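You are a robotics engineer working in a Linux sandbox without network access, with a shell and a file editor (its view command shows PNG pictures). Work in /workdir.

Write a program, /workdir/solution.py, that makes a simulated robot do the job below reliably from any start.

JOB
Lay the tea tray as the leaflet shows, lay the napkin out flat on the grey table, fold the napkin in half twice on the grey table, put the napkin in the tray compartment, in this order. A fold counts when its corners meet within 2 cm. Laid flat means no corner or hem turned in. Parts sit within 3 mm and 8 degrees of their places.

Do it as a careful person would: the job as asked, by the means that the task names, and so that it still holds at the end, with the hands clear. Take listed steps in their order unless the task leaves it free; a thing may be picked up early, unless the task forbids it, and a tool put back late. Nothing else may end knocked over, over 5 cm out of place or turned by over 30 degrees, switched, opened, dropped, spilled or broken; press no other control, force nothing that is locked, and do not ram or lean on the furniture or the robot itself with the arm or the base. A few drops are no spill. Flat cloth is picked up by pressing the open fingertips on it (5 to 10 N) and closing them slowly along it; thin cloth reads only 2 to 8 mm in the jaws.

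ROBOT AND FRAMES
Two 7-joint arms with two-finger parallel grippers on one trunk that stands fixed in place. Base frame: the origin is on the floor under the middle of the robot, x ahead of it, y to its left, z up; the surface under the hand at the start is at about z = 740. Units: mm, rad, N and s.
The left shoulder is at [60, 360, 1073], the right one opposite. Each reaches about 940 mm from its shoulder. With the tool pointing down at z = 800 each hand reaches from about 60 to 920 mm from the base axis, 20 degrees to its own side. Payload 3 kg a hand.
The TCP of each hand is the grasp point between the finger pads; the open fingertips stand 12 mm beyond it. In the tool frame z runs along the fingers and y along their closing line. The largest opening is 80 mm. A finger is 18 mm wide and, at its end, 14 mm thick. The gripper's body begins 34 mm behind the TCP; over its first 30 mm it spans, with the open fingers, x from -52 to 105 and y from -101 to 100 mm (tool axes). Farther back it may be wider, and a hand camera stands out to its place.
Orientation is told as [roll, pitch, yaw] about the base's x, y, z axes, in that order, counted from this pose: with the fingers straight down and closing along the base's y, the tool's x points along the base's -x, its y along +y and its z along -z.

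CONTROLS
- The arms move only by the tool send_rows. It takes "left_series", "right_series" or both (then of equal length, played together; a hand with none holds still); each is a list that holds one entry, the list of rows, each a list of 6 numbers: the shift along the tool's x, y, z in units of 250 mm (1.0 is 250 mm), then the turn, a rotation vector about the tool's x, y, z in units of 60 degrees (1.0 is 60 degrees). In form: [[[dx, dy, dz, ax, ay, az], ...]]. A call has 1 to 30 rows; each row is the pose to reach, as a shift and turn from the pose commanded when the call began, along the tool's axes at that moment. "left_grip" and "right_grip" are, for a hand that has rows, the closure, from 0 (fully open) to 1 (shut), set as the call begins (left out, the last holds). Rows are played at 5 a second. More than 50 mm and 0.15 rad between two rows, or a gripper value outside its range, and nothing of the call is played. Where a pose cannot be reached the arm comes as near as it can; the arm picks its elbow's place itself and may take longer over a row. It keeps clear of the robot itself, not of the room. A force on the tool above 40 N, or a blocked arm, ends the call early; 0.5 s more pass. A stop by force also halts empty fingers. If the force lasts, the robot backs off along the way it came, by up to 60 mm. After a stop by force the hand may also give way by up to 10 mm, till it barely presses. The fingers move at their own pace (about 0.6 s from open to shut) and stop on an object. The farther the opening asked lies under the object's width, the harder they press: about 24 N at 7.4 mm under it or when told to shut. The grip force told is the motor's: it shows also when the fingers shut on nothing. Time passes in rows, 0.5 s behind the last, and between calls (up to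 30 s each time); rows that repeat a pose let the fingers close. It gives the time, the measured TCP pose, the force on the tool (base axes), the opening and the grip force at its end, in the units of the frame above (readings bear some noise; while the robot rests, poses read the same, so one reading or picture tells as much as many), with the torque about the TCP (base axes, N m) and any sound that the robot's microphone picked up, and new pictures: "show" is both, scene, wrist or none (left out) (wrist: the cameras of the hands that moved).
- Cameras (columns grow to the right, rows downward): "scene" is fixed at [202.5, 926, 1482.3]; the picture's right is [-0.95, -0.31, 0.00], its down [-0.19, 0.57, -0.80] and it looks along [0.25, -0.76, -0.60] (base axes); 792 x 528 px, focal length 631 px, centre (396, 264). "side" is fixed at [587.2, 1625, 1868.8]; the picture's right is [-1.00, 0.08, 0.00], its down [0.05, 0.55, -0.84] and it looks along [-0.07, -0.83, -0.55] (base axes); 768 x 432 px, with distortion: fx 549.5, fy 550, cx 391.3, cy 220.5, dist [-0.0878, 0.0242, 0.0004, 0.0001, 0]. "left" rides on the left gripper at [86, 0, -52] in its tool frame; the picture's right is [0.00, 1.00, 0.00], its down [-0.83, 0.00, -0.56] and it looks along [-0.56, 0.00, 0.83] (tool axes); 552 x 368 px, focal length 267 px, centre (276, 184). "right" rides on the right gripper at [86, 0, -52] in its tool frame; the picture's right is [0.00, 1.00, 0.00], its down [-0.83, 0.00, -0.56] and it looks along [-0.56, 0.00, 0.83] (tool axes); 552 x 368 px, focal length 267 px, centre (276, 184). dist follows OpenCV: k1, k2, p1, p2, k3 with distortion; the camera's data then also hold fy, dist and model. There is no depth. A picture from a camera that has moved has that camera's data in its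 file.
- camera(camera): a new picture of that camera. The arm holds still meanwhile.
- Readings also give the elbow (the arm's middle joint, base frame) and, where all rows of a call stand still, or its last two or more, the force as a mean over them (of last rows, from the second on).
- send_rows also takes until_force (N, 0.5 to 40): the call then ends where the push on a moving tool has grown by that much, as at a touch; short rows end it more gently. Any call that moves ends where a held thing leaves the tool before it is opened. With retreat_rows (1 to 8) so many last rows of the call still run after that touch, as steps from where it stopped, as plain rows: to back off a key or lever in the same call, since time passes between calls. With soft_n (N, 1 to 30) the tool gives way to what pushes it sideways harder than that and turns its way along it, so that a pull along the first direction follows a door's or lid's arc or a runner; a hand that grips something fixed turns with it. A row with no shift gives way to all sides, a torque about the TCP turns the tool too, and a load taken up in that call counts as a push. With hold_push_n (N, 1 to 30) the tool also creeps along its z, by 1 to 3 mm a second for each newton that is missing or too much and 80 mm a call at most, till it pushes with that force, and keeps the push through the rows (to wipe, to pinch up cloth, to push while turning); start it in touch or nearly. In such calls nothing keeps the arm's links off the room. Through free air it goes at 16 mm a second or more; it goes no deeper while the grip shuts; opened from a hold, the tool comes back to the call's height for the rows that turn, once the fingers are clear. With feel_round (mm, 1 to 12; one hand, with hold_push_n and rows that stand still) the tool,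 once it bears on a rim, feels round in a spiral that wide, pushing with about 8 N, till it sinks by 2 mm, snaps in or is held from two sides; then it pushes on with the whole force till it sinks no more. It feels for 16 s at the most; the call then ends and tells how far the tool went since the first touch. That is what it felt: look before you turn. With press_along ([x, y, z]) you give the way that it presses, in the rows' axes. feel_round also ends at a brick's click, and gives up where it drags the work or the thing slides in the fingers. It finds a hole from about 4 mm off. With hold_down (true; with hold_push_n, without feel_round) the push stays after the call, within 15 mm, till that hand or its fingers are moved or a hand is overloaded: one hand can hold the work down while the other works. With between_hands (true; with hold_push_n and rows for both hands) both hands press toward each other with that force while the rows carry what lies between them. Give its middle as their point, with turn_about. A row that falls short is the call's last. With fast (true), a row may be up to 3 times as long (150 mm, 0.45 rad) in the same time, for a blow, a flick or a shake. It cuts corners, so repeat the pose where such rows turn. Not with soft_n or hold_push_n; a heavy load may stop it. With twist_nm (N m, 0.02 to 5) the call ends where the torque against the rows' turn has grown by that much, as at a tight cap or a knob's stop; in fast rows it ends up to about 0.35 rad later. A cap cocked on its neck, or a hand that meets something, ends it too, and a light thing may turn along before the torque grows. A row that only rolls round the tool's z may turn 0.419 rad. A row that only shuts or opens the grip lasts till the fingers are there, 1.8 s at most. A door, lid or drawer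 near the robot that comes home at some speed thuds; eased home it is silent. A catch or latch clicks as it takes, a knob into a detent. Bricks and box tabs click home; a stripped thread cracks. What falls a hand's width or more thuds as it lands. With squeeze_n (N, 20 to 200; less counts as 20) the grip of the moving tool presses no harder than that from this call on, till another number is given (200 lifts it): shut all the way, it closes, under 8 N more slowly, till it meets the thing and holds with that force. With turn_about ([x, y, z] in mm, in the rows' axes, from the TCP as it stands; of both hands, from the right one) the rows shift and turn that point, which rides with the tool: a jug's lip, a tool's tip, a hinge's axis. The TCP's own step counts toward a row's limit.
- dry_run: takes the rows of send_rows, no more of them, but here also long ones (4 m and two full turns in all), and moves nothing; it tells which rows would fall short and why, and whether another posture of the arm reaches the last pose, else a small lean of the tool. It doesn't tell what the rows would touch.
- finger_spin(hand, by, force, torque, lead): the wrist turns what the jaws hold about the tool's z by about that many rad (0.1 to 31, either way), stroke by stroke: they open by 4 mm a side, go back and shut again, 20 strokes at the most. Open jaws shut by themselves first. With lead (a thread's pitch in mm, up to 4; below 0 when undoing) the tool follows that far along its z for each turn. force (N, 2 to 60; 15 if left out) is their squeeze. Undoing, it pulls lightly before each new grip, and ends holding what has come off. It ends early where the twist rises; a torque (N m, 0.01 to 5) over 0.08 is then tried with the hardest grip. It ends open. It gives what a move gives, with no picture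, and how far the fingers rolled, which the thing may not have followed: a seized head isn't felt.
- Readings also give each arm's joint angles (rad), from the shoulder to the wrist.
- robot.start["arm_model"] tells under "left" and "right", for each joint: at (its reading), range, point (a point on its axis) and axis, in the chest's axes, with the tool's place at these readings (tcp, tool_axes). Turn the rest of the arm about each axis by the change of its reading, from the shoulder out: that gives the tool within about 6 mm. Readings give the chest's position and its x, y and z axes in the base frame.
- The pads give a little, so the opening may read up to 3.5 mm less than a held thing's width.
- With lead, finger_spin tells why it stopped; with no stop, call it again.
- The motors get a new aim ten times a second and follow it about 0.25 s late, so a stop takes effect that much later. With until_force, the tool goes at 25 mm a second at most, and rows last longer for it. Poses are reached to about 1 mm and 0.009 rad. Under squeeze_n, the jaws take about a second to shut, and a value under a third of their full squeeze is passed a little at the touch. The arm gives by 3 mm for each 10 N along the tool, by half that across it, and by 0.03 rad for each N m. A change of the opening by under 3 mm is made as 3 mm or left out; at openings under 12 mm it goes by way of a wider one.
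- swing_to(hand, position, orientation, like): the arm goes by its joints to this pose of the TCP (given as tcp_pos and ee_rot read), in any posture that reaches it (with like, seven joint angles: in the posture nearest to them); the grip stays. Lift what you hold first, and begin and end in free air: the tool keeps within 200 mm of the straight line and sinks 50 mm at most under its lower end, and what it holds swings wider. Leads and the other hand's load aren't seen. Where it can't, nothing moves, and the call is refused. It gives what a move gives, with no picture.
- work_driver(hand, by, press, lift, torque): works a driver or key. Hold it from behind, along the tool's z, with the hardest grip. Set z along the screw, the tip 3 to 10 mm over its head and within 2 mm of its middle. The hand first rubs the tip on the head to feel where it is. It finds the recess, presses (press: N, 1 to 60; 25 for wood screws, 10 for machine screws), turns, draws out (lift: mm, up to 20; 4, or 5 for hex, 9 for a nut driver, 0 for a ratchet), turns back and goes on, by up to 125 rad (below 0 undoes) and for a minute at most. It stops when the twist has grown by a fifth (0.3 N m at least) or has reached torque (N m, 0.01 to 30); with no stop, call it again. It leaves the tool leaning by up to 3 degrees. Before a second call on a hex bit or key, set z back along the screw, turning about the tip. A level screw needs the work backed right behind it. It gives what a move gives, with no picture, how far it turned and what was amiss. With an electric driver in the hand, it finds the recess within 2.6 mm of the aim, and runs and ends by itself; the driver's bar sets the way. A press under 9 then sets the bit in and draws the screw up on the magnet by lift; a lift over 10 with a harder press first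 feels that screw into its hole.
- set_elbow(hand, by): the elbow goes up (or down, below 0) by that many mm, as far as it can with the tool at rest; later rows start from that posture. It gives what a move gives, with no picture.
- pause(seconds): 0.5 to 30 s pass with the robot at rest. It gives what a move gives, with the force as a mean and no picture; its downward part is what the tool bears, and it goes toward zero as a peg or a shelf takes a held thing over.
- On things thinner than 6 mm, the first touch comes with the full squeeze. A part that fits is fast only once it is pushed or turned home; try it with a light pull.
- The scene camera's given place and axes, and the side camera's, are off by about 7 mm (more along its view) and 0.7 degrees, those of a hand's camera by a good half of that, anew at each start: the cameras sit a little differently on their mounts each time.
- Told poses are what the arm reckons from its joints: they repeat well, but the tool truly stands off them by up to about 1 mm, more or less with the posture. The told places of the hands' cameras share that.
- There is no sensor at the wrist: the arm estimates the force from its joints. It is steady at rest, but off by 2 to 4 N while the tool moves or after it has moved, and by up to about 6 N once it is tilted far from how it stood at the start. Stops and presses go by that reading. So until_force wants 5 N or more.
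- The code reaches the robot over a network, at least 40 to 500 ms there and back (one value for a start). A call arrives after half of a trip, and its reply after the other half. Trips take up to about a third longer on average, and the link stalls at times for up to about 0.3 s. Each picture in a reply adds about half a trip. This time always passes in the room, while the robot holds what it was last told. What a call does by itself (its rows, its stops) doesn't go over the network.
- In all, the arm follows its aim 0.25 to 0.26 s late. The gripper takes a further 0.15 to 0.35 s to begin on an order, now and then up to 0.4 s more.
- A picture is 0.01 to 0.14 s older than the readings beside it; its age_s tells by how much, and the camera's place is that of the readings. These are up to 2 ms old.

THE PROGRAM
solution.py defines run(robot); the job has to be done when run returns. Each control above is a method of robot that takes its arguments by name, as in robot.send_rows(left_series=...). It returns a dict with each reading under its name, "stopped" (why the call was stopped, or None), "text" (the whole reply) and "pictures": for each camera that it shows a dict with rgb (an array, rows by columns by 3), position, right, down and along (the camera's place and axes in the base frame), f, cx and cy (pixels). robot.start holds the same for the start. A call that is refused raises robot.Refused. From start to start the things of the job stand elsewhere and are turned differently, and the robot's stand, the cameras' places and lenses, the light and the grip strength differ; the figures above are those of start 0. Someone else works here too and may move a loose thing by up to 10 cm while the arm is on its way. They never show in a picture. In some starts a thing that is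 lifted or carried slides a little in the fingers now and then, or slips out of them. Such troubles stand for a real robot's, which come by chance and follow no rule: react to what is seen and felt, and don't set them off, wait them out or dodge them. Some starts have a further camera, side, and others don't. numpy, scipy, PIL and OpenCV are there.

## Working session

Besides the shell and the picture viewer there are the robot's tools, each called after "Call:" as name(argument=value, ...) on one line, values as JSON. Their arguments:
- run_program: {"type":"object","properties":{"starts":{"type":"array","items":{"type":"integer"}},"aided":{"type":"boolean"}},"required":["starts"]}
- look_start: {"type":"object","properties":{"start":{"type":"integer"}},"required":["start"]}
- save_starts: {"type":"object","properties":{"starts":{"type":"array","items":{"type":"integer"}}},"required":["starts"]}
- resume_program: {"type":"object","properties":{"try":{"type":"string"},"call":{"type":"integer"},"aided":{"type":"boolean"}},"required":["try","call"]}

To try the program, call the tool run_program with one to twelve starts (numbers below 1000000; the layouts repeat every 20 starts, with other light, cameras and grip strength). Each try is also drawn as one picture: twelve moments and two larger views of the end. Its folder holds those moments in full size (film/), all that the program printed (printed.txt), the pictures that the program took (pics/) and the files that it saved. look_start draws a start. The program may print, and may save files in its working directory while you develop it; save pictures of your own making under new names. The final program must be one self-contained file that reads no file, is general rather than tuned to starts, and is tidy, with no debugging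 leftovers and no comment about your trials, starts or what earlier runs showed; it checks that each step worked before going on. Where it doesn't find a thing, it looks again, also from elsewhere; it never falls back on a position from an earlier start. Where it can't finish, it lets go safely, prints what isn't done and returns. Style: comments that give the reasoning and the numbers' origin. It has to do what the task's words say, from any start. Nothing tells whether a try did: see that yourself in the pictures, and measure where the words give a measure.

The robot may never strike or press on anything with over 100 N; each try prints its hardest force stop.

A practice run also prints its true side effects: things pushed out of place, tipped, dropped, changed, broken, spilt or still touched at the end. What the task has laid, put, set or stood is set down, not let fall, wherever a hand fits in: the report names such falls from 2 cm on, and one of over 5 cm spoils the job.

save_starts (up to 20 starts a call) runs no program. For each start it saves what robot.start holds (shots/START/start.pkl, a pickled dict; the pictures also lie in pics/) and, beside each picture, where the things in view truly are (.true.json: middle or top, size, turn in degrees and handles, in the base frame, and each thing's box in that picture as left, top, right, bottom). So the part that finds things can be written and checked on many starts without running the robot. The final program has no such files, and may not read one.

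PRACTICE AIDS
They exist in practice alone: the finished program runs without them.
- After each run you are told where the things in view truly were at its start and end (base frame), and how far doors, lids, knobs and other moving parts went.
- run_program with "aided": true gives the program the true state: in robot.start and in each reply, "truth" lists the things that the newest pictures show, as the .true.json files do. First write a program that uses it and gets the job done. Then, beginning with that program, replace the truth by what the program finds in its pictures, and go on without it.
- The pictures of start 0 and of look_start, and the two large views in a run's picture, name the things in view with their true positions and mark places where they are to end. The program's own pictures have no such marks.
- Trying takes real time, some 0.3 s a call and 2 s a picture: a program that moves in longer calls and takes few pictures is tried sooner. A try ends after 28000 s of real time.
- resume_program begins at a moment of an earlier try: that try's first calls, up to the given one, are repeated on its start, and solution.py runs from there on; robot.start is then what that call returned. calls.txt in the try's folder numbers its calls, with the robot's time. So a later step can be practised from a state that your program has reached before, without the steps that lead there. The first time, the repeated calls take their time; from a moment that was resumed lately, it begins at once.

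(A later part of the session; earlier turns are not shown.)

```bash
cd /workdir; cat src/core.py src/room.py
```

```text
import itertools
from collections import Counter, namedtuple

import cv2
import numpy as np
from scipy import ndimage
from scipy.optimize import least_squares
from scipy.spatial import cKDTree
from scipy.spatial.transform import Rotation

# ---------------------------------------------------------------- geometry

LEFT, RIGHT = HANDS = ("left", "right")
OTHER = {LEFT: RIGHT, RIGHT: LEFT}
SIDE = {LEFT: 1.0, RIGHT: -1.0}
UP = np.array([0.0, 0.0, 1.0])
FINGERS_DOWN = np.diag([-1.0, 1.0, -1.0])  # tool axes at roll = pitch = yaw = 0
TABLE = 740.0  # height of the table top, as told
Pose = namedtuple("Pose", "p R")


class Failed(Exception):
    """A step that cannot be completed; the text says why."""


def vec(*values):
    return np.array(values, float)


def norm(v):
    return np.linalg.norm(v, axis=-1)


def unit(v):
    return v / np.maximum(norm(v), 1e-9)[..., None]


def wrap(angle):
    return (angle + np.pi) % (2 * np.pi) - np.pi


def heading(angle):
    return np.stack([np.cos(angle), np.sin(angle)], -1)


def bearing(v):
    return np.arctan2(v[..., 1], v[..., 0])


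def across(v):
    """The level vector v turned a quarter turn to its left."""
    return np.stack([-v[..., 1], v[..., 0]], -1)


def at(xy, z):
    xy = np.asarray(xy, float)[..., :2]
    return np.concatenate([xy, np.broadcast_to(z, xy.shape[:-1])[..., None]], -1)


def turn(rotation_vector):
    return Rotation.from_rotvec(rotation_vector).as_matrix()


def tipped(lean):
    """Rotation that tips the vertical toward `lean`, by the length of `lean` in rad."""
    return turn([-lean[1], lean[0], 0.0])


def lean_of(axis):
    return unit(axis[:2]) * np.arccos(np.clip(axis[2], -1, 1))


def attitude(yaw, lean=(0.0, 0.0)):
    """Tool axes: fingers down, turned by `yaw`, then the wrist tipped toward `lean`."""
    return tipped(lean) @ turn(yaw * UP) @ FINGERS_DOWN


def shifted(pose, by):
    return Pose(pose.p + by, pose.R)


def drawn_back(pose, by):
    return shifted(pose, -by * pose.R[:, 2])


# ---------------------------------------------------------------- arms

SHOULDER = {hand: vec(60, 360 * SIDE[hand], 1073) for hand in HANDS}
# From arm_model: the wrist lies 207 mm behind the TCP, and the last joint turns
# 2.86 rad either way from a middle that is 0.785 rad inward of the arm's bearing.
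WRIST_BACK, YAW_SPAN, YAW_MIDDLE = 207.0, 2.86, 0.785
TIP = 12.0  # fingertips beyond the TCP


def yaw_and_lean(hand, pose):
    """Inverse of attitude(), with the yaw unwrapped into the last joint's range.

    Also gives how far that yaw is from the middle of the range.
    """
    lean = lean_of(-pose.R[:, 2])
    yaw = bearing((tipped(lean).T @ pose.R @ FINGERS_DOWN)[:, 0])
    wrist = pose.p - WRIST_BACK * pose.R[:, 2]
    middle = bearing(wrist - SHOULDER[hand]) - SIDE[hand] * YAW_MIDDLE
    return middle + wrap(yaw - middle), lean, abs(wrap(yaw - middle))


def wrist_of(hand, pose):
    """Where the forearm ends, and how steeply it runs down to there with the elbow up.

    From arm_model: the upper arm is 327 mm long, the forearm 393 mm, and it ends 88 mm off the tool's axis.
    """
    z, out = pose.R[:, 2], drawn_back(pose, WRIST_BACK).p - SHOULDER[hand]
    radial = unit(at(out, 0))
    wrist = out - 88 * unit(radial - (radial @ z) * z)
    span = np.clip(norm(wrist), 100, 719)
    return SHOULDER[hand] + wrist, np.arccos((span ** 2 + 393 ** 2 - 327 ** 2) / (2 * 393 * span)) - np.arcsin(unit(wrist)[2])


def comfort(hand, pose):
    """How far within the arm's reach a pose is: below 0 it is out of reach, from 1 on easy.

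    The elbow's range lets the wrist be 213 to 719 mm from the shoulder. The wrist
    bends back by 0.58 rad from the forearm's end, which is itself bent by 0.21 rad.
    """
    (wrist, slope), z = wrist_of(hand, pose), pose.R[:, 2]
    out = wrist - SHOULDER[hand]
    bend = np.arctan2(-z[2], unit(at(out, 0)) @ z) - slope - 0.21
    return min((norm(out) - 225) / 60, (700 - norm(out)) / 60, (bend + 0.45) / 0.3,
               (YAW_SPAN - 0.2 - yaw_and_lean(hand, pose)[2]) / 0.6, 1)


def between(hand, a, b, shares):
    """Poses part of the way from a to b, turning the way round that the last joint allows."""
    (yaw_a, lean_a, _), (yaw_b, lean_b, _) = yaw_and_lean(hand, a), yaw_and_lean(hand, b)
    return [Pose(a.p + s * (b.p - a.p), attitude(yaw_a + s * (yaw_b - yaw_a), lean_a + s * (lean_b - lean_a)))
            for s in shares]


def rows_needed(hand, a, b, step):
    (yaw_a, lean_a, _), (yaw_b, lean_b, _) = yaw_and_lean(hand, a), yaw_and_lean(hand, b)
    angle = np.hypot(abs(yaw_b - yaw_a) + 0.4 * norm(lean_b - lean_a), norm(lean_b - lean_a))
    return int(max(norm(b.p - a.p) / step, angle / 0.14)) + 1  # a row may turn 0.15 rad


class Arms:
    """Moves the two hands through poses given in the base frame."""

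    def __init__(self, robot):
        self.robot = robot
        self.reading = robot.start

    def pose(self, hand):
        R = Rotation.from_euler("xyz", self.reading[hand + "_ee_rot"]).as_matrix() @ FINGERS_DOWN
        return Pose(vec(*self.reading[hand + "_tcp_pos"]), R)

    def width(self, hand):
        return self.reading[hand + "_width"]

    def force(self, hand):
        return vec(*self.reading.get(hand + "_mean force", self.reading[hand + "_force"]))

    def series(self, paths):
        arguments = {}
        for hand, path in paths.items():
            now = self.pose(hand)
            arguments[hand + "_series"] = [[
                [*(now.R.T @ (pose.p - now.p) / 250),
                 *(Rotation.from_matrix(now.R.T @ pose.R).as_rotvec() / (np.pi / 3))] for pose in path]]
        return arguments

    def play(self, paths, opening=None, **options):
        """One call of send_rows. True if it was neither stopped nor fell short."""
        arguments = self.series(paths)
        if opening is not None:
            arguments.update({hand + "_grip": float(np.clip(1 - opening / 80, 0, 1)) for hand in paths})
        self.reading = self.robot.send_rows(**arguments, **options)
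        return self.reading["stopped"] is None and not any("out of reach" in key for key in self.reading)

    def trace(self, goals, step):
        """Rows through each hand's waypoints; the hands pass their waypoints together."""
        goals = {hand: [goal] if isinstance(goal, Pose) else list(goal) for hand, goal in goals.items()}
        paths = {hand: [self.pose(hand)] for hand in goals}
        for leg in zip(*goals.values()):
            count = max(rows_needed(hand, paths[hand][-1], goal, step) for hand, goal in zip(goals, leg))
            for hand, goal in zip(goals, leg):
                paths[hand] += between(hand, paths[hand][-1], goal, np.arange(1, count + 1) / count)
        return {hand: path[1:] for hand, path in paths.items()}

    def move(self, goals, step=47.0, opening=None, **options):
        """Straight moves of `step` mm a row (50 allowed), in calls of 30 rows."""
        paths = self.trace(goals, step)
        for start in range(0, len(next(iter(paths.values()))), 30):
            if not self.play({hand: path[start:start + 30] for hand, path in paths.items()}, opening, **options):
                return False
        return True

    def shift(self, hands, by, **options):
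        return self.move({hand: shifted(self.pose(hand), by) for hand in hands}, **options)

    def rest(self, hands, rows, **options):
        return self.play({hand: [self.pose(hand)] * rows for hand in hands}, **options)

    def swing(self, hand, goal):
        """By the joints to `goal`, in the posture nearest to the plain one with the elbow up."""
        azimuth, yaw = bearing(goal.p - SHOULDER[hand]), yaw_and_lean(hand, goal)[0]
        try:
            self.reading = self.robot.swing_to(
                hand=hand, position=goal.p.tolist(),
                like=[-SIDE[hand] * azimuth, 0.3, 0.0, 2.0, 0.0, 0.8, SIDE[hand] * (yaw - azimuth)],
                orientation=Rotation.from_matrix(goal.R @ FINGERS_DOWN).as_euler("xyz").tolist())
        except self.robot.Refused:
            return False
        return self.reading["stopped"] is None


# ---------------------------------------------------------------- the room


def eye_pose(target, distance, yaw=0.0, tilt=0.0):
    """The tool's pose at which its camera looks at `target`, `tilt` ahead of straight down."""
    R = attitude(yaw, (CAMERA_PITCH - tilt) * heading(yaw))
    return Pose(target - distance * (R @ CAMERA.R)[:, 2] - R @ CAMERA.p, R)


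# Between them these two views cover the table's front half. A hand with nothing to do waits here.
LOOKOUT = {LEFT: eye_pose(vec(510, 420, TABLE), 440), RIGHT: eye_pose(vec(510, -290, TABLE), 440)}
HANDS_APART = 230.0  # two half widths of a hand, and some air


def hand_boxes(opening):
    """Fingers, palm, camera and wrist as boxes: least and greatest x, half width in y, and z of the front face."""
    finger = opening / 2
    return vec([-9, 9, finger + 14.5, TIP], [-11, 11, finger + 21, -6], [-11, 11, finger + 27, -14], [-20, 20, 101, -34],
               [-32, 32, 102, -42], [-52, 0, 18, -43], [0, 115, 20, -46], [-55, 55, 55, -100])


def clearance(pose, opening, points, radii=0.0, enough=50):
    """The least distance from the hand to these points or balls, up to `enough`; below zero they are in its way."""
    near = norm(points - drawn_back(pose, 130).p) - radii < 180 + enough
    x, y, z = local(pose, points[near]).T
    x_low, x_high, half, front = hand_boxes(opening).T[..., None]
    back = np.where(front > -100, -115, -280)
    beyond = np.stack([np.maximum(x_low - x, x - x_high), abs(y) - half, np.maximum(z - front, back - z)], -1)
    distances = norm(np.maximum(beyond, 0)) + np.minimum(beyond.max(-1), 0)
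    return np.min(distances - np.broadcast_to(radii, near.shape)[near], initial=enough)


def hand_corners(pose, opening):
    return apply(pose, np.vstack([box((low, high), (-half, half), [z]) for low, high, half, z in hand_boxes(opening)]))


def arm_balls(hand, pose):
    """Centres and radii of balls that fill the arm from the hand up to the elbow. The forearm bulges inward."""
    (wrist, slope), top = wrist_of(hand, pose), drawn_back(pose, WRIST_BACK).p
    inward = SIDE[hand] * np.cross(pose.R[:, 2], unit(top - wrist))
    upward = np.sin(slope) * UP - np.cos(slope) * unit(at(wrist - SHOULDER[hand], 0))
    balls = [(drawn_back(pose, back).p, 52) for back in (110, 155, 200, 245)]
    balls += [(wrist + up * upward + aside * inward, radius) for up, aside, radius in
              ((0, 0, 56), (0, 75, 52), (70, 85, 42), (140, 80, 40), (210, 40, 58), (290, 0, 62), (393, 0, 100))]
    return map(np.array, zip(*balls))


def arm_gap(poses, opening):
    """The least distance between the two arms, with the hands at these poses."""
    balls = {hand: tuple(arm_balls(hand, poses[hand])) for hand in HANDS}
    (left, left_radii), (right, right_radii) = balls.values()
    gaps = [np.min(norm(left[:, None] - right) - left_radii[:, None] - right_radii)]
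    shell = np.vstack([box(np.linspace(low, high, 4), np.linspace(-half, half, 7), (z, z - 40))
                       for low, high, half, z in hand_boxes(opening)])
    for hand in HANDS:
        gaps.append(clearance(poses[OTHER[hand]], opening, apply(poses[hand], shell), enough=100))
        gaps.append(clearance(poses[OTHER[hand]], opening, *balls[hand], enough=100))
    return min(gaps)


def above(hand, point, height, yaw):
    """The pose that points at `point` from `height`, as nearly straight down as the arm's reach allows."""
    outward = unit((point - SHOULDER[hand])[:2])
    poses = [drawn_back(Pose(point, attitude(yaw, lean * outward)), height) for lean in np.linspace(-0.6, 0.6, 13)]
    return max(poses, key=lambda pose: min(comfort(hand, pose), 0.4) - 0.2 * norm(lean_of(-pose.R[:, 2])))


class Room(Arms):
    """Keeps track of where things are, and moves the hands clear of them."""

    def __init__(self, robot):
        super().__init__(robot)
        self.chart = Chart(vec(550, 0), vec(400, 850), 3.0)  # all that the arms reach
        self.mount, self.parts = {}, {}
        self.table = self.leaflet = self.board = self.tray = None
        self.napkin = np.zeros((0, 3))
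        self.false_leads = []  # places where the part now wanted seemed to be, but from close by was not

    # ------------------------------------------------------------ looking

    def look(self, hand):
        picture = self.robot.camera(camera=hand)["pictures"][hand]
        if hand not in self.mount:
            self.mount[hand] = rough_mount(picture)
        view = View(picture, self.mount[hand]).hide_fingers(self.width(hand))
        if self.leaflet:  # its pictures of the things must not pass for the things
            view.hide(self.leaflet_points())
        return view

    def look_round(self, hand, point, height, turns=(-0.8, 0.8)):
        """Pictures of a place from above it; turning the wrist takes the camera round it."""
        yaws = bearing(point - SHOULDER[hand]) - SIDE[hand] * 0.3 + vec(*turns)
        now = yaw_and_lean(hand, self.pose(hand))[0]
        views = []
        for yaw in yaws if abs(yaws[0] - now) < abs(yaws[-1] - now) else yaws[::-1]:
            self.go(hand, above(hand, point, height, yaw), opening=80)
            views.append(self.look(hand))
        return views

    def survey(self):
        """Finds the table and what is on it, and the hand cameras' true mounts."""
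        views = []
        for poses in ({hand: eye_pose(vec(690, 50 + 230 * SIDE[hand], TABLE), 490, tilt=0.45) for hand in HANDS}, LOOKOUT):
            self.move({hand: [pose, pose] for hand, pose in poses.items()}, opening=80)
            views += [self.look(hand) for hand in HANDS]
        chart, slopes = self.chart, self.chart.slopes(views, TABLE)
        self.table = chart.best_pose(lambda R: chart.outline(slopes, TABLE_HALF, R), range(-4, 5))
        self.find_tray(views)
        slopes *= self.bare_table(views)[..., None]

        def leaflet_foot(R):
            # Of all the lines on the leaflet, only its foot has plain table in front of it.
            rise, foot = chart.rising(slopes, R[:, 0]), vec(-LEAFLET_HALF[0], 0, 0)
            return (chart.around(rise, (grid((0, LEAFLET_HALF[1]), 3) + foot) @ R.T)
                    - chart.around(rise, (grid((6, LEAFLET_HALF[1]), 3) + foot - vec(16, 0, 0)) @ R.T))
        self.leaflet = chart.best_pose(leaflet_foot, range(-20, 21))
        self.find_board(views)
        for hand, name, model in ((LEFT, "board", board_edges), (RIGHT, "tray", tray_edges)):
            own = views[HANDS.index(hand)::2] + self.look_round(hand, getattr(self, name).p, 270, (-1.3, 0, 1.3))
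            self.mount[hand], pose = fine_mount([view.picture for view in own], self.mount[hand], getattr(self, name), model)
            setattr(self, name, pose)
            self.go(hand, LOOKOUT[hand])
            dbg("MOUNT", hand, self.mount[hand] * [1, 1, 1, 57, 57, 57], off(name, pose))
        dbg("ROOM", off("table", self.table), off("leaflet", self.leaflet))

    def on_table(self, points, margin=15):
        return outside(self.table, TABLE_HALF, points) < -margin

    def bare_table(self, views):
        """The chart's cells that are on the table and clear of the tray and the napkin."""
        return (self.on_table(self.chart.points) & (outside(self.tray, TRAY_HALF, self.chart.points) > 20)
                & ~grown(self.chart.share(views, "yellow", TABLE) > 0, 3))

    def find_tray(self, views):
        chart = self.chart
        wood = chart.share(views, "wood", TABLE + 16) * self.on_table(chart.points, 10)
        rough = chart.best_pose(lambda R: chart.around(wood, grid(TRAY_HALF, chart.cell) @ R.T), range(0, 180, 3))
        poses = [fit(views, nudged(rough, vec(0, 0, 0, 0, 0, way)), tray_edges, LEVEL, (12, 7, 4, 2)) for way in (0, np.pi)]
        # The outline is the same either way round; the rings tell which it is.
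        self.tray = max(poses, key=lambda pose: sum(
            scan([view], pose, lambda *seen: tray_edges(*seen)[-4:], grid((9, 9), 1.5), 2.5)[0] for view in views))
        if chart.read(wood, apply(self.tray, grid(TRAY_HALF, 10))).mean() < 0.35:
            raise Failed("the tea tray is not to be seen")

    def find_board(self, views):
        chart = self.chart
        allowed = self.bare_table(views) & (outside(self.leaflet, LEAFLET_HALF + vec(0, 60), chart.points) > 20)
        slopes = chart.slopes(views, TABLE + BOARD_TOP) * allowed[..., None]
        rough = chart.best_pose(lambda R: chart.outline(slopes, BOARD_HALF, R), range(-90, 90, 3))
        self.board = fit(views, rough, board_edges, LEVEL, (6, 3))

    def overview(self):
        """Looks from both lookouts, and searches anew for whatever is not where it was."""
        for hand in HANDS:
            self.go(hand, LOOKOUT[hand], opening=80)
        views = [self.look(hand) for hand in HANDS]
        self.tray = fit(views, self.tray, tray_edges, LEVEL, (5, 2))
        if agreement(views[1:], self.tray, tray_edges)[0] < 0.45:
            self.find_tray(views)
        self.find_napkin(views)
        self.find_parts(views)

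    def find_napkin(self, views):
        """Points that the napkin may fill: those that every view shows yellow. Crumpled, it is about 60 mm high."""
        on_table = self.on_table(self.chart.points, 0)
        self.napkin = np.vstack([
            at(self.chart.points[::3, ::3][grown(on_table & (self.chart.share(views, "yellow", z) > 0.9), -2)[::3, ::3]], z)
            for z in TABLE + vec(5, 25, 45, 60)])

    def worth_a_look(self, points):
        return np.all([self.on_table(points)] + [norm(points - place[:2]) > 35 for place in self.false_leads], 0)

    def find_parts(self, views):
        """Confirms the parts that are still in their places, then searches what is left of the pictures for the others."""
        lost = []
        for part in (TEAPOT, CUP, LID, SAUCER, INFUSER):  # the most distinct first
            pose = self.parts.get(part)
            near = [view for view in views if pose and view.shows(apply(pose, part.points)).mean() > 0.6]
            if pose and (self.is_seated(part) or not near or max(
                    likeness([view], fit([view], pose, part.edges, LEVEL, (4, 2)), part) for view in near) > 0.45):
                continue
            lost.append(part)
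            self.parts.pop(part, None)
        for view, (part, pose) in itertools.product(views, self.parts.items()):
            part.hide(view, pose)
        for part in lost:
            score, pose = find_part(views, part, self.chart, self.worth_a_look(self.chart.points), self.ground)
            dbg("FOUND", part.name, score, off(part, pose))
            if score > 0.45:
                self.parts[part] = pose
                for view in views:
                    part.hide(view, pose)

    # ------------------------------------------------------------ what is where

    def seat(self, part):
        """The part's place as the leaflet shows it. The teapot's handle (its x) points to the small ring."""
        support, offset = SEATS[part]
        return compose(self.tray if support is None else self.parts[support], Pose(offset, np.eye(3)))

    def is_seated(self, part):
        """The task allows 3 mm and 8 degrees; some of that is left for the error of seeing."""
        support = SEATS[part][0]
        if part not in self.parts or not (support is None or self.is_seated(support)):
            return False
        error = compose(inverse(self.seat(part)), self.parts[part])
        shift, twist = apply(error, part.middle) - part.middle, abs(bearing(error.R[:, 0])) * (part is TEAPOT)
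        # A part that has caught on its seat's rim tilts by 4 degrees or more.
        return norm(shift[:2]) < 2.6 and abs(shift[2]) < 2.6 and tilt_of(error) < np.radians(3) and twist < np.radians(5)

    def ground(self, points):
        return (TABLE + BOARD_TOP * (outside(self.board, BOARD_HALF, points) < 0)
                + TRAY_FLOOR * (outside(self.tray, TRAY_HALF, points) < 0))

    def leaflet_points(self):
        face = grid(LEAFLET_HALF + vec(0, 15), 16)
        return apply(self.leaflet, at(face, np.minimum(1.55 * (face[:, 0] + LEAFLET_HALF[0]), LEAFLET_TOP)))  # it leans back 33 degrees

    def obstacles(self, but=None):
        """Points of everything that stands up from the table, and of the wall at its right end."""
        rims = [np.linspace(*ends, 70) for half in (TRAY_HALF, TRAY_HALF - TRAY_WALL) for _, _, ends in sides(half)]
        rims.append(grid((TRAY_HALF[0], TRAY_WALL / 2), 5) + vec(0, DIVIDER_Y, 0))
        wall = box(np.arange(-345, 345, 25), [-TABLE_HALF[1]], np.arange(0, 700, 25))
        return np.vstack([apply(self.tray, at(np.vstack(rims), TRAY_RIM)), apply(self.table, wall), self.leaflet_points(),
                          *([] if but == "napkin" else [self.napkin]),
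                          *(apply(pose, part.points) for part, pose in self.parts.items() if part is not but)])

    # ------------------------------------------------------------ moving

    def route(self, hand, goal, load):
        """Waypoints to `goal`: the straight line, or else the least rise and detour that keep clear and within reach.

        load: points of what the hand holds, in the tool frame.
        """
        start, obstacles, routes = self.pose(hand), self.obstacles(), []
        nearest = cKDTree(obstacles)

        def room_at(pose):
            room = min(clearance(pose, 80, obstacles), arm_gap({hand: pose, OTHER[hand]: self.pose(OTHER[hand])}, 80) / 2)
            if load is not None:
                room = min(room, nearest.query(apply(pose, load[::5]), distance_upper_bound=50)[0].min())
            return min(room / 15, 1 + 3 * comfort(hand, pose), 1)

        enough = min(room_at(start), room_at(goal)) - 0.1
        for rise, outward in itertools.product((None, 0, 40, 80, 130), (0, 70)):
            level = max(start.p[2], goal.p[2]) + (rise or 0)
            ends = [start, goal] if rise is None else [Pose(at(pose.p, level), pose.R) for pose in (start, goal)]
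            middle = between(hand, *ends, [0.5])[0]
            points = [ends[0], shifted(middle, outward * unit(at(middle.p - SHOULDER[hand], 0))), ends[1], goal]
            room = min(room_at(pose) for a, b in zip([start] + points, points)
                       for pose in between(hand, a, b, np.linspace(0, 1, rows_needed(hand, a, b, 25) + 1)[1:]))
            if room >= enough:
                return points
            routes.append((room, points))
        dbg("NO CLEAR ROUTE", enough, [r[0] for r in routes])
        return best_of(routes)

    def go(self, hand, goal, load=None, opening=None):
        """Through free air to `goal`."""
        def raised(pose):
            return Pose(at(pose.p, max(pose.p[2], TABLE + 150)), pose.R)  # above the lidded teapot

        # Straight lines wind the arm up little by little, till its elbow is at the wall or a joint at its
        # limit. So long ways with an empty hand go by the joints, and end in the plain posture.
        far = load is None and (norm((goal.p - self.pose(hand).p)[:2]) > 120 or norm(goal.p - self.pose(hand).p) > 170)
        for by_joints, outward in ((far, 0), (True, 0), (True, 120)):
            if by_joints:
                # Close under its shoulder the arm can jam at the ends of its wrist joints; outward it comes free.
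                start = shifted(raised(self.pose(hand)), outward * unit(at(self.pose(hand).p - SHOULDER[hand], 0)))
                if norm(start.p - self.pose(hand).p) > 5:
                    self.move({hand: start}, opening=opening)
                self.swing(hand, raised(goal))
            if rows_needed(hand, self.pose(hand), goal, 3) == 1 and (opening or 0) < self.width(hand) + 3:
                return
            if self.move({hand: self.route(hand, goal, load)}, step=47 if load is None else 35, opening=opening):
                return
            if "left the tool" in (self.reading["stopped"] or ""):
                raise Failed("it slipped out of the fingers")
        raise Failed(f"the {hand} hand does not get to its goal")
```

```bash
cd /workdir; cat src/dev.py mock.py; cat bad.sh lg.sh ed.py ds.py tops.py; cat /tmp/m_start4/out.txt | cut -c1-220 | tail -40
```

```text
# ---- dev harness
import pickle as _pk, time as _tm, traceback as _tb
np.set_printoptions(suppress=True,precision=1,linewidth=220)
_out=open('out.txt','w')
def dbg(*a):
    _out.write(' '.join(('%.3g'%x if abs(x)<100 else '%.1f'%x) if isinstance(x,(float,np.floating)) else str(x) for x in a)+'\n'); _out.flush()
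class Spy:
    def __init__(s,robot):
        s._r=robot; s.Refused=robot.Refused; s.log=[]; s.n=0; s.tag=''; s.truth={}
        s.start=robot.start
        if 'left_tcp_pos' not in s.start: s.start=robot.pause(seconds=0.5); s.n+=1
        s.state=s.start; s._t(s.start); s.t0=_tm.time(); s.tl=_tm.process_time()
    def _t(s,r):
        for t in r.get('truth') or []: s.truth[t['name']]=t
    def __getattr__(s,name):
        f=getattr(s._r,name)
        def g(**k):
            cpu=_tm.process_time()-s.tl
            try: r=f(**k)
            except s.Refused as e:
                s.n+=1; dbg('  #%d'%s.n,name,'REFUSED',str(e)[:300]); s.tl=_tm.process_time(); raise
            s.n+=1; s._t(r)
            if 'clock' in r: s.state={a:b for a,b in r.items() if a not in('pictures','truth','text')}
            txt=''
            if 'clock' in r:
                for h in HANDS:
                    if h+'_series' in k or k.get('hand')==h or name=='pause':
                        txt+=' %s%s%s w%.1f F%s'%(h[0].upper(),np.round(r[h+'_tcp_pos'],1).tolist(),np.round(r[h+'_ee_rot'],2).tolist(),r[h+'_width'],r.get(h+'_mean force',r[h+'_force']))
                txt=txt.replace(', ',',')+' t%.1f'%r['clock']
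            ex={a:b for a,b in k.items() if 'series' not in a and a not in('position','orientation')}
            bad={a:b for a,b in r.items() if 'reach' in a or 'short' in a or 'sound' in a or 'heard' in a or 'micro' in a}
            dbg('  #%d'%s.n,name,ex or '',txt,r['stopped'] or '',bad or '','rt%.0f'%(_tm.time()-s.t0),'cpu%.1f'%cpu if cpu>.5 else '')
            for c,p in (r.get('pictures') or {}).items():
                s.log.append(('#%d %s'%(s.n,s.tag),{'pictures':{c:p},'state':s.state,'truth':r.get('truth')}))
            s.tl=_tm.process_time()
            return r
        return g
    def nap(s):
        t=s.truth['napkin']; c=np.array(t['own_corners'])
        dbg('NAP',c.astype(int).tolist(),t['lies_open'],t['top_z'],norm(c-np.roll(c,-1,0)),{k:v for k,v in t.items() if k not in('name','centre','corners','own_corners','lies_open','top_z','box')} or ''); return c
_run=run
def run(robot):
    global SPY
    SPY=Spy(robot)
    try: _run(SPY)
    except Exception:
        dbg(_tb.format_exc()); print(_tb.format_exc()[-80:])
    finally: _pk.dump(SPY.log,open('log.pkl','wb'))
_NAMES={'teapot':'clay teapot','infuser':'tea infuser','lid':'teapot lid','saucer':'cup saucer','cup':'tea cup','tray':'tea tray','board':'white parts board','table':'grey table','leaflet':'leaflet'}
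def off(thing,pose):
    if pose is None: return 'none'
    n=thing if isinstance(thing,str) else thing.name; t=SPY.truth.get(_NAMES[n])
    c=pose.p if isinstance(thing,str) else apply(pose,thing.middle)
    y=np.degrees(bearing(pose.R[:,0])); tl=np.degrees(tilt_of(pose))
    if not t: return '@%s y%.0f t%.0f'%(c,y,tl)
    e=c-vec(*t.get('centre',t.get('top')))
    return '@%s err%s'%(c.round().astype(int),e[:2] if isinstance(thing,str) else e)+(' y%.1f/%.0f'%(y,t['yaw']) if n in('teapot','tray','leaflet') else '')+('' if isinstance(thing,str) else ' t%.1f/%.0f'%(tl,t['tilt']))
# mock.py RUN_N : smoke test of solution.py with an ideal fake robot that replays the logged pictures
import sys,os,pickle,numpy as np,time
from scipy.spatial.transform import Rotation as Ro
run,n=sys.argv[1].split('_'); L=pickle.load(open(f'/workdir/runs/{run}_start{n}/log.pkl','rb'))
skip=int(sys.argv[2]) if len(sys.argv)>2 else 0
L=[l for l in L if int(l[0].split()[0][1:])>=skip]
os.makedirs('/tmp/m_start'+n,exist_ok=True); os.chdir('/tmp/m_start'+n)
D=np.diag([-1.,1,-1])
class R:
    class Refused(Exception): pass
    def __init__(s):
        s.st=dict(L[0][1]['state']); s.st={k:v for k,v in s.st.items() if 'reach' not in k}; s.st['stopped']=None; s.start=dict(s.st,truth=L[0][1]['truth']); s.i={}; s.n=0
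    def out(s):
        s.n+=1
        if s.n>1500: raise SystemExit('too many calls')
        return dict(s.st,text='')
    def camera(s,camera):
        P=[r for _,r in L if camera in r['pictures']] or [L[0][1]]; k=s.i[camera]=s.i.get(camera,-1)+1; r=P[min(k,len(P)-1)]
        return dict(pictures={camera:list(r['pictures'].values())[0]},truth=r['truth'],stopped=None)
    def swing_to(s,hand,position,orientation,like=None):
        s.st[hand+'_tcp_pos']=position; s.st[hand+'_ee_rot']=orientation; return s.out()
    def pause(s,seconds): return s.out()
    def send_rows(s,**k):
        for h in('left','right'):
            if h+'_series' in k:
                rows=np.array(k[h+'_series'][0]); assert 1<=len(rows)<=30,len(rows)
                assert np.linalg.norm(np.diff(np.vstack([np.zeros(6),rows])[:,:3],axis=0),axis=1).max()*250<=50*(3 if k.get('fast') else 1)
                M=Ro.from_euler('xyz',s.st[h+'_ee_rot']).as_matrix()@D
                s.st[h+'_tcp_pos']=(s.st[h+'_tcp_pos']+M@rows[-1,:3]*250).tolist()
                s.st[h+'_ee_rot']=Ro.from_matrix(M@Ro.from_rotvec(rows[-1,3:]*np.pi/3).as_matrix()@D).as_euler('xyz').tolist()
                if h+'_grip' in k: s.st[h+'_width']=max(80*(1-k[h+'_grip']),2)
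                s.st[h+'_force']=[0,0,k.get('hold_push_n',0)]
        return s.out()
g={}; exec(compile(open('/workdir/solution.py').read(),'/workdir/solution.py','exec'),g); t=time.time(); r=R(); g['run'](r)
o=open('out.txt').read() if os.path.exists('out.txt') else ''; print('calls',r.n,'time %.0f'%(time.time()-t),o[o.index('Traceback'):][-900:] if 'Traceback' in o else 'ok')
#!/bin/bash
for d in runs/$1_start*; do grep -E "passed its|blocked|reach|FAILED|Error|Failed|REFUSED" $d/out.txt | sed "s/'like': \[[^]]*\]//; s/the force on the tool passed.*/40N/; s/approached as far as the arm can//; s/^/${d#*start}:/" | cut -c1-${2:-230}; done
#!/bin/bash
# lg.sh RUN_startN [grep pattern]
grep -v '^  #\|   spot' /workdir/runs/$1/out.txt | sed 's/array//g; s/np.float64//g; s/  */ /g; s/\(\.[0-9][0-9]\)[0-9]*/\1/g; s/\[ /[/g' | grep -E "${2:-.}" | cut -c1-${3:-190}
def ed(f,*pairs):
    p='/workdir/src/'+f+'.py'; s=open(p).read()
    for a,b in zip(pairs[::2],pairs[1::2]):
        if isinstance(a,tuple):
            i=s.index(a[0]); j=s.index(a[1],i) if a[1] else len(s); s=s[:i]+b+s[j:]
        else:
            assert s.count(a)==1,(s.count(a),a); s=s.replace(a,b)
    open(p,'w').write(s)
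# dataset of napkin looks: ds(runs) yields (name, views, truth, middle)
__name__='x'; exec(open('/workdir/tops.py').read())
def ds(*runs):
    for r in runs:
        for d in sorted(glob.glob(f'/workdir/runs/{r}*')):
            M,G=pairs(d)
            for tag,g in G.items():
                t=g[0][3] or g[-1][3]
                if t and len(g)>=2: yield d.split('/')[-1].replace('_start','_')+g[-1][4],views_of(M,g),t,vec(*t['centre'])[:2]
# tops.py RUN [starts] [sel] [scale] : ortho pictures of the napkin at every 'top' look -> v/a.jpg
import sys,re
exec(open('/workdir/lib.py').read())
def mounts(d):
    m={}
    for l in open(d+'/out.txt'):
        if l.startswith('MOUNT'):
            m[l.split()[1]]=np.array([float(x) for x in re.search(r'\[(.*?)\]',l).group(1).split()])/[1,1,1,57,57,57]
    return m
def pairs(d):
    L=pickle.load(open(d+'/log.pkl','rb')); M=mounts(d); G={}
    for n,r in L:
        if ' top' in n:
            h,p=list(r['pictures'].items())[0]; t=[t for t in r['truth'] or [] if t['name']=='napkin']
            G.setdefault(n.split(' ',1)[1],[]).append((h,p,r['state'][h+'_width'],t[0] if t else None,n.split()[0]))
    return M,G
def views_of(M,g): return [View(p,M.get(h,np.zeros(6))).hide_fingers(w) for h,p,w,t,n in g]
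if __name__=='__main__':
    run=sys.argv[1]; D=sorted(glob.glob(f'/workdir/runs/{run}_start*'),key=lambda d:int(d.split('start')[1]))
    if len(sys.argv)>2 and sys.argv[2]: D=[f'/workdir/runs/{run}_start{s}' for s in sys.argv[2].split(',')]
    sel=sys.argv[3] if len(sys.argv)>3 and sys.argv[3] else ':'; sc=float(sys.argv[4]) if len(sys.argv)>4 else 0.55
    rows=[]
    for d in D:
        M,G=pairs(d); row=[]
        for tag,g in eval('list(G.items())['+sel+']'):
            V=views_of(M,g); t=g[0][3] or g[-1][3]
            big=Chart(vec(500,50),vec(300,450),6.); m=big.points[big.share(V,'yellow',741)>.9]
            mid=np.median(m,0) if len(m) else vec(450,100)
            if t: mid=(vec(*t['corners']).mean(0))[:2] if 'corners' in t else vec(*t['centre'])[:2]
            ch=Chart(mid,vec(215,215),1/sc); ims=[]
            for v in V:
                px=v.project(at(ch.points,741)).astype(np.float32); ims.append(cv2.remap(v.picture['rgb'],px[...,0],px[...,1],cv2.INTER_CUBIC))
            im=np.ascontiguousarray(np.clip(ims[-1]*(150/np.percentile(ims[-1][...,2],85)),0,255).astype(np.uint8)[::-1,::-1]); N=int(430*sc); im=im[:N,:N].copy()
            if t:
                for k,c in enumerate(t['own_corners']):
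                    u=((mid-c[:2]+215)*sc)[::-1].astype(int); cv2.circle(im,tuple(u),2,(255,0,0),-1); cv2.putText(im,str(k)+('^%d'%(c[2]-741) if c[2]>744 else ''),tuple(u+3),0,.35,(200,0,0),1)
            cv2.putText(im,d.split('start')[1]+g[-1][4]+' '+tag[3:]+(' %.2f'%t['lies_open'] if t else ''),(2,11),0,.4,(0,255,255),1)
            row.append(im)
        rows.append(row)
    cols=int(sys.argv[5]) if len(sys.argv)>5 else 0
    if cols: f=sum(rows,[]); rows=[f[i:i+cols] for i in range(0,len(f),cols)]
    n=max(map(len,rows)); z=np.zeros((N,N,3),np.uint8)
    cv2.imwrite('/workdir/v/a.jpg',np.vstack([np.hstack(r+[z]*(n-len(r))) for r in rows])[...,::-1],[1,88])
None 366.0
  #159 send_rows   L[449.0,262.7,757.6][0.0,0.0,-1.57] w2.0 F[0,0,0] R[450.0,-28.3,757.6][0.0,0.0,1.57] w2.0 F[0,0,0] t11.9   rt19 
  #160 camera {'camera': 'left'}    rt19 
PIC laid call 160 [449.  262.7 757.6] w 2 
NAP [[366, -47, 741], [368, 273, 741], [686, 282, 742], [688, -42, 741]] 0.96 747.0 [320.  318.1 324.  322. ] 
None 366.0
  #161 send_rows {'right_grip': 0.5, 'left_grip': 0.5}  L[449.0,262.7,757.6][0.0,0.0,-1.57] w40.0 F[0,0,0] R[450.0,-28.3,757.6][0.0,0.0,1.57] w40.0 F[0,0,0] t11.9   rt19 
  #162 send_rows   L[449.0,262.7,847.6][0.0,0.0,-1.57] w40.0 F[0,0,0] R[450.0,-28.3,847.6][0.0,0.0,1.57] w40.0 F[0,0,0] t11.9   rt19 
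  #163 send_rows {'left_grip': 0.0}  L[449.0,262.7,890.0][0.0,0.0,-1.57] w80.0 F[0,0,0] t11.9   rt19 
  #164 swing_to {'hand': 'left', 'like': [np.float64(0.18400313331236395), 0.3, 0.0, 2.0, 0.0, 0.8, np.float64(0.1840031333123635)]}  L[430.8,291.0,1053.0][0.0,0.06,0.0] w80.0 F[0,0,0] t11.9   rt19 
  #165 send_rows {'right_grip': 0.0}  R[450.0,-28.3,890.0][0.0,0.0,1.57] w80.0 F[0,0,0] t11.9   rt19 
  #166 swing_to {'hand': 'right', 'like': [np.float64(0.6819330654186732), 0.3, 0.0, 2.0, 0.0, 0.8, np.float64(0.6819330654186732)]}  R[430.8,-59.0,1053.0][0.0,0.06,0.0] w80.0 F[0,0,0] t11.9   rt19 
  #167 camera {'camera': 'left'}    rt19 
  #168 camera {'camera': 'right'}    rt19 
  #169 send_rows   L[603.9,291.0,1019.6][-0.0,0.57,-0.0] w80.0 F[0,0,0] R[603.9,-59.0,1019.6][0.0,0.57,0.0] w80.0 F[0,0,0] t11.9   rt19 
  #170 camera {'camera': 'left'}    rt19 
  #171 camera {'camera': 'right'}    rt19 
SEE 8 fold2 call 171 spread 1.01 [([685, 281], 1.0), ([370, 273], 1.0), ([369, -43], 1.0), ([689, -41], 1.0)]
NAP [[366, -47, 741], [368, 273, 741], [686, 282, 742], [688, -42, 741]] 0.96 747.0 [320.  318.1 324.  322. ] 
  #172 swing_to {'hand': 'left', 'like': [np.float64(-0.12135614608841286), 0.3, 0.0, 2.0, 0.0, 0.8, np.float64(-0.12135614608841275)]}  L[552.0,420.0,1088.7][0.0,0.6,0.0] w80.0 F[0,0,0] t11.9   rt20 cpu0.8
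  #173 swing_to {'hand': 'right', 'like': [np.float64(0.7964507732787578), 0.3, 0.0, 2.0, 0.0, 0.8, np.float64(-0.7899469414695)]}  R[526.1,116.5,890.0][0.0,0.0,1.59] w80.0 F[0,0,0] t11.9   rt20 
  #174 send_rows   R[526.1,116.5,841.6][0.0,0.0,1.59] w80.0 F[0,0,0] t11.9   rt20 
  #175 send_rows {'right_grip': 0.0}  R[526.1,116.5,760.6][0.0,0.0,1.59] w80.0 F[0,0,0] t11.9   rt20 
  #176 send_rows   R[526.1,116.5,754.6][0.0,0.0,1.59] w80.0 F[0,0,0] t11.9   rt20 
  #177 send_rows {'hold_push_n': 8.0}  R[526.1,116.5,754.6][0.0,0.0,1.59] w80.0 F[0,0,8.0] t11.9   rt20 
  #178 send_rows {'right_grip': 1.0, 'hold_push_n': 8.0}  R[526.1,116.5,754.6][0.0,0.0,1.59] w2.0 F[0,0,8.0] t11.9   rt20 
  #179 send_rows   R[463.8,-217.2,926.6][0.0,0.0,1.8] w2.0 F[0,0,0] t11.9   rt20 
  #180 camera {'camera': 'right'}    rt20 
PIC carried call 180 [ 463.8 -217.2  926.6] w 2 
NAP [[366, -47, 741], [368, 273, 741], [686, 282, 742], [688, -42, 741]] 0.96 747.0 [320.  318.1 324.  322. ] 
  #181 camera {'camera': 'scene'}    rt20 
None 366.0 
  #182 send_rows   R[463.8,-217.2,764.6][0.0,0.0,2.01] w2.0 F[0,0,0] t11.9   rt20 
  #183 send_rows {'hold_push_n': 4}  R[463.8,-217.2,764.6][0.0,0.0,2.01] w2.0 F[0,0,4] t11.9   rt20 
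  #184 send_rows {'right_grip': 0.0}  R[463.8,-217.2,764.6][0.0,0.0,2.01] w80.0 F[0,0,0] t11.9   rt20 
  #185 send_rows   R[463.8,-217.2,854.6][0.0,0.0,2.01] w80.0 F[0,0,0] t11.9   rt20 
  #186 send_rows   R[505.7,-217.2,956.7][0.0,0.6,-0.0] w80.0 F[0,0,0] t11.9   rt20 
  #187 camera {'camera': 'right'}    rt20 
PIC stowed call 187 [ 505.7 -217.2  956.7] w 80 
NAP [[366, -47, 741], [368, 273, 741], [686, 282, 742], [688, -42, 741]] 0.96 747.0 [320.  318.1 324.  322. ] 
```

```bash
cd /workdir; grep -v '^  #' /tmp/m_start4/out.txt | cut -c1-200 | head -50; ls -lt /tmp/m_start*/out.txt | head
```

```text
MOUNT left [ 0.3  0.2 -2.2  0.  -0.3  0.3]
MOUNT right [ 2.6  1.8  4.8  0.4 -0.1 -0.3]
MID [528. 116.] 27.5
SEE 0  call 9 spread 0.275 [([627, 81], -0.0), ([446, 146], 0.92), ([418, 44], 1.0), ([542, -45], 1.0)]
NAP [[414, 42, 741], [453, 141, 741], [524, 125, 743], [541, -47, 741]] 0.28 803.0 [106.4  72.8 172.8 155.1] 
FLAWS [(-11, 222, 513, 98), (20, 213, 534, 130), (2, 201, 441, 12)] 155
DO drag (2, 3) 745.2 ['left', 'right'] [([430.0, 43.0], [-53.0, -82.0]), ([548.0, -32.0], [85.0, -53.0])] None
SEE 1 dra(23) call 28 spread 0.331 [([464, 190], 1.0), ([383, 110], 0.0), ([474, -29], -0.0), ([626, -72], 1.0)]
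NAP [[414, 43, 741], [381, 110, 741], [463, 193, 743], [626, -74, 741]] 0.34 791.0 [ 74.7 116.7 312.8 242.1] 
FLAWS [(-7, 262, 624, -40), (-7, 248, 622, -27), (5, 242, 620, -21)] 199
DO drag (0, 2) 280.1 ['left', 'right'] [([473.0, 178.0], [55.0, 83.0]), ([476.0, -15.0], [-97.0, -26.0])] None
SEE 2 dra(02) call 47 spread 0.476 [([535, 274], 1.0), ([364, 209], 0.0), ([426, 15], 0.04), ([596, -38], 1.0)]
NAP [[384, 89, 741], [364, 211, 741], [536, 276, 743], [598, -39, 741]] 0.47 786.0 [123.6 183.9 321.  249.4] 
FLAWS [(-13, 245, 601, -8), (5, 232, 601, 1), (1, 221, 549, 244)] 234
DO drag (0, 1) 126.2 ['left', 'right'] [([530.0, 260.0], [91.0, 41.0]), ([370.0, 196.0], [-2.0, 64.0])] None
SEE 3 dra(01) call 67 spread 0.674 [([571, 261], 1.0), ([351, 161], 0.3), ([364, 2], 1.0), ([677, -39], 1.0)]
NAP [[359, -1, 741], [350, 163, 741], [572, 263, 742], [677, -41, 741]] 0.65 784.0 [164.2 243.5 321.6 320.5] 
FLAWS [(0, 234, 675, -10), (0, 219, 643, -40), (-1, 208, 637, -41)] 273
  nostance drag (1, 2) 169.2
  nostance drag (1, 2) 88.4
DO drag (0, 2) 139.2 ['left', 'right'] [([566.0, 247.0], [89.0, 30.0]), ([376.0, 4.0], [2.0, -32.0])] None
SEE 4 dra(02) call 85 spread 0.907 [([664, 288], 1.0), ([354, 219], 1.0), ([368, -36], 1.0), ([679, -34], 1.0)]
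NAP [[365, -40, 741], [351, 220, 741], [663, 290, 742], [680, -36, 741]] 0.86 771.0 [260.4 319.8 326.4 315. ] 
FLAWS [(0, 132, 667, 260), (1, 104, 668, 254), (1, 83, 668, 248)] 216
DO drag 1 142.0 ['left', 'right'] [([656.0, 261.0], [25.0, 1.0]), ([490.0, 241.0], [-25.0, -1.0])] None
SEE 5 dra1 call 105 spread 0.961 [([667, 284], 1.0), ([363, 256], 1.0), ([368, -39], 1.0), ([683, -36], 1.0)]
NAP [[366, -45, 741], [362, 258, 741], [667, 287, 742], [683, -37, 741]] 0.91 758.0 [303.  306.4 324.4 317.1] 
FLAWS [(1, 20, 448, 258), (1, 20, 433, 256), (1, 20, 421, 255)] 85
DO drag 3 30 ['left', 'right'] [([451.0, 247.0], [-1.0, 15.0]), ([477.0, -24.0], [1.0, -15.0])] None
SEE 6 dra3 call 123 spread 1 [([685, 282], 1.0), ([367, 273], 1.0), ([370, -38], 1.0), ([681, -37], 1.0)]
NAP [[367, -43, 741], [366, 275, 741], [686, 284, 742], [682, -38, 741]] 0.95 750.0 [318.  320.1 322.  315. ] 
FLAWS [] 0
PIC laid call 134 [664.6 200.  757.6] w 2 
NAP [[366, -47, 741], [368, 273, 741], [686, 282, 742], [688, -42, 741]] 0.96 747.0 [320.  318.1 324.  322. ] 
None 366.0
PIC laid call 136 [664.6 200.  757.6] w 2 
NAP [[366, -47, 741], [368, 273, 741], [686, 282, 742], [688, -42, 741]] 0.96 747.0 [320.  318.1 324.  322. ] 
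None 366.0
SEE 7 fold1 call 148 spread 1.02 [([685, 281], 1.0), ([370, 273], 1.0), ([370, -43], 1.0), ([688, -40], 1.0)]
NAP [[366, -47, 741], [368, 273, 741], [686, 282, 742], [688, -42, 741]] 0.96 747.0 [320.  318.1 324.  322. ] 
PIC laid call 158 [449.  262.7 757.6] w 2 
NAP [[366, -47, 741], [368, 273, 741], [686, 282, 742], [688, -42, 741]] 0.96 747.0 [320.  318.1 324.  322. ] 
None 366.0
PIC laid call 160 [449.  262.7 757.6] w 2 
NAP [[366, -47, 741], [368, 273, 741], [686, 282, 742], [688, -42, 741]] 0.96 747.0 [320.  318.1 324.  322. ] 
None 366.0
SEE 8 fold2 call 171 spread 1.01 [([685, 281], 1.0), ([370, 273], 1.0), ([369, -43], 1.0), ([689, -41], 1.0)]
NAP [[366, -47, 741], [368, 273, 741], [686, 282, 742], [688, -42, 741]] 0.96 747.0 [320.  318.1 324.  322. ] 
PIC carried call 180 [ 463.8 -217.2  926.6] w 2 
NAP [[366, -47, 741], [368, 273, 741], [686, 282, 742], [688, -42, 741]] 0.96 747.0 [320.  318.1 324.  322. ] 
-rw-r--r-- 1 agent agent 45412 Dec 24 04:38 /tmp/m_start2/out.txt
-rw-r--r-- 1 agent agent 27291 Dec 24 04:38 /tmp/m_start4/out.txt
-rw-r--r-- 1 agent agent 22384 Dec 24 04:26 /tmp/m_start17/out.txt
-rw-r--r-- 1 agent agent  6141 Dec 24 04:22 /tmp/m_start13/out.txt
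-rw-r--r-- 1 agent agent 20531 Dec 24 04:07 /tmp/m_start14/out.txt
```

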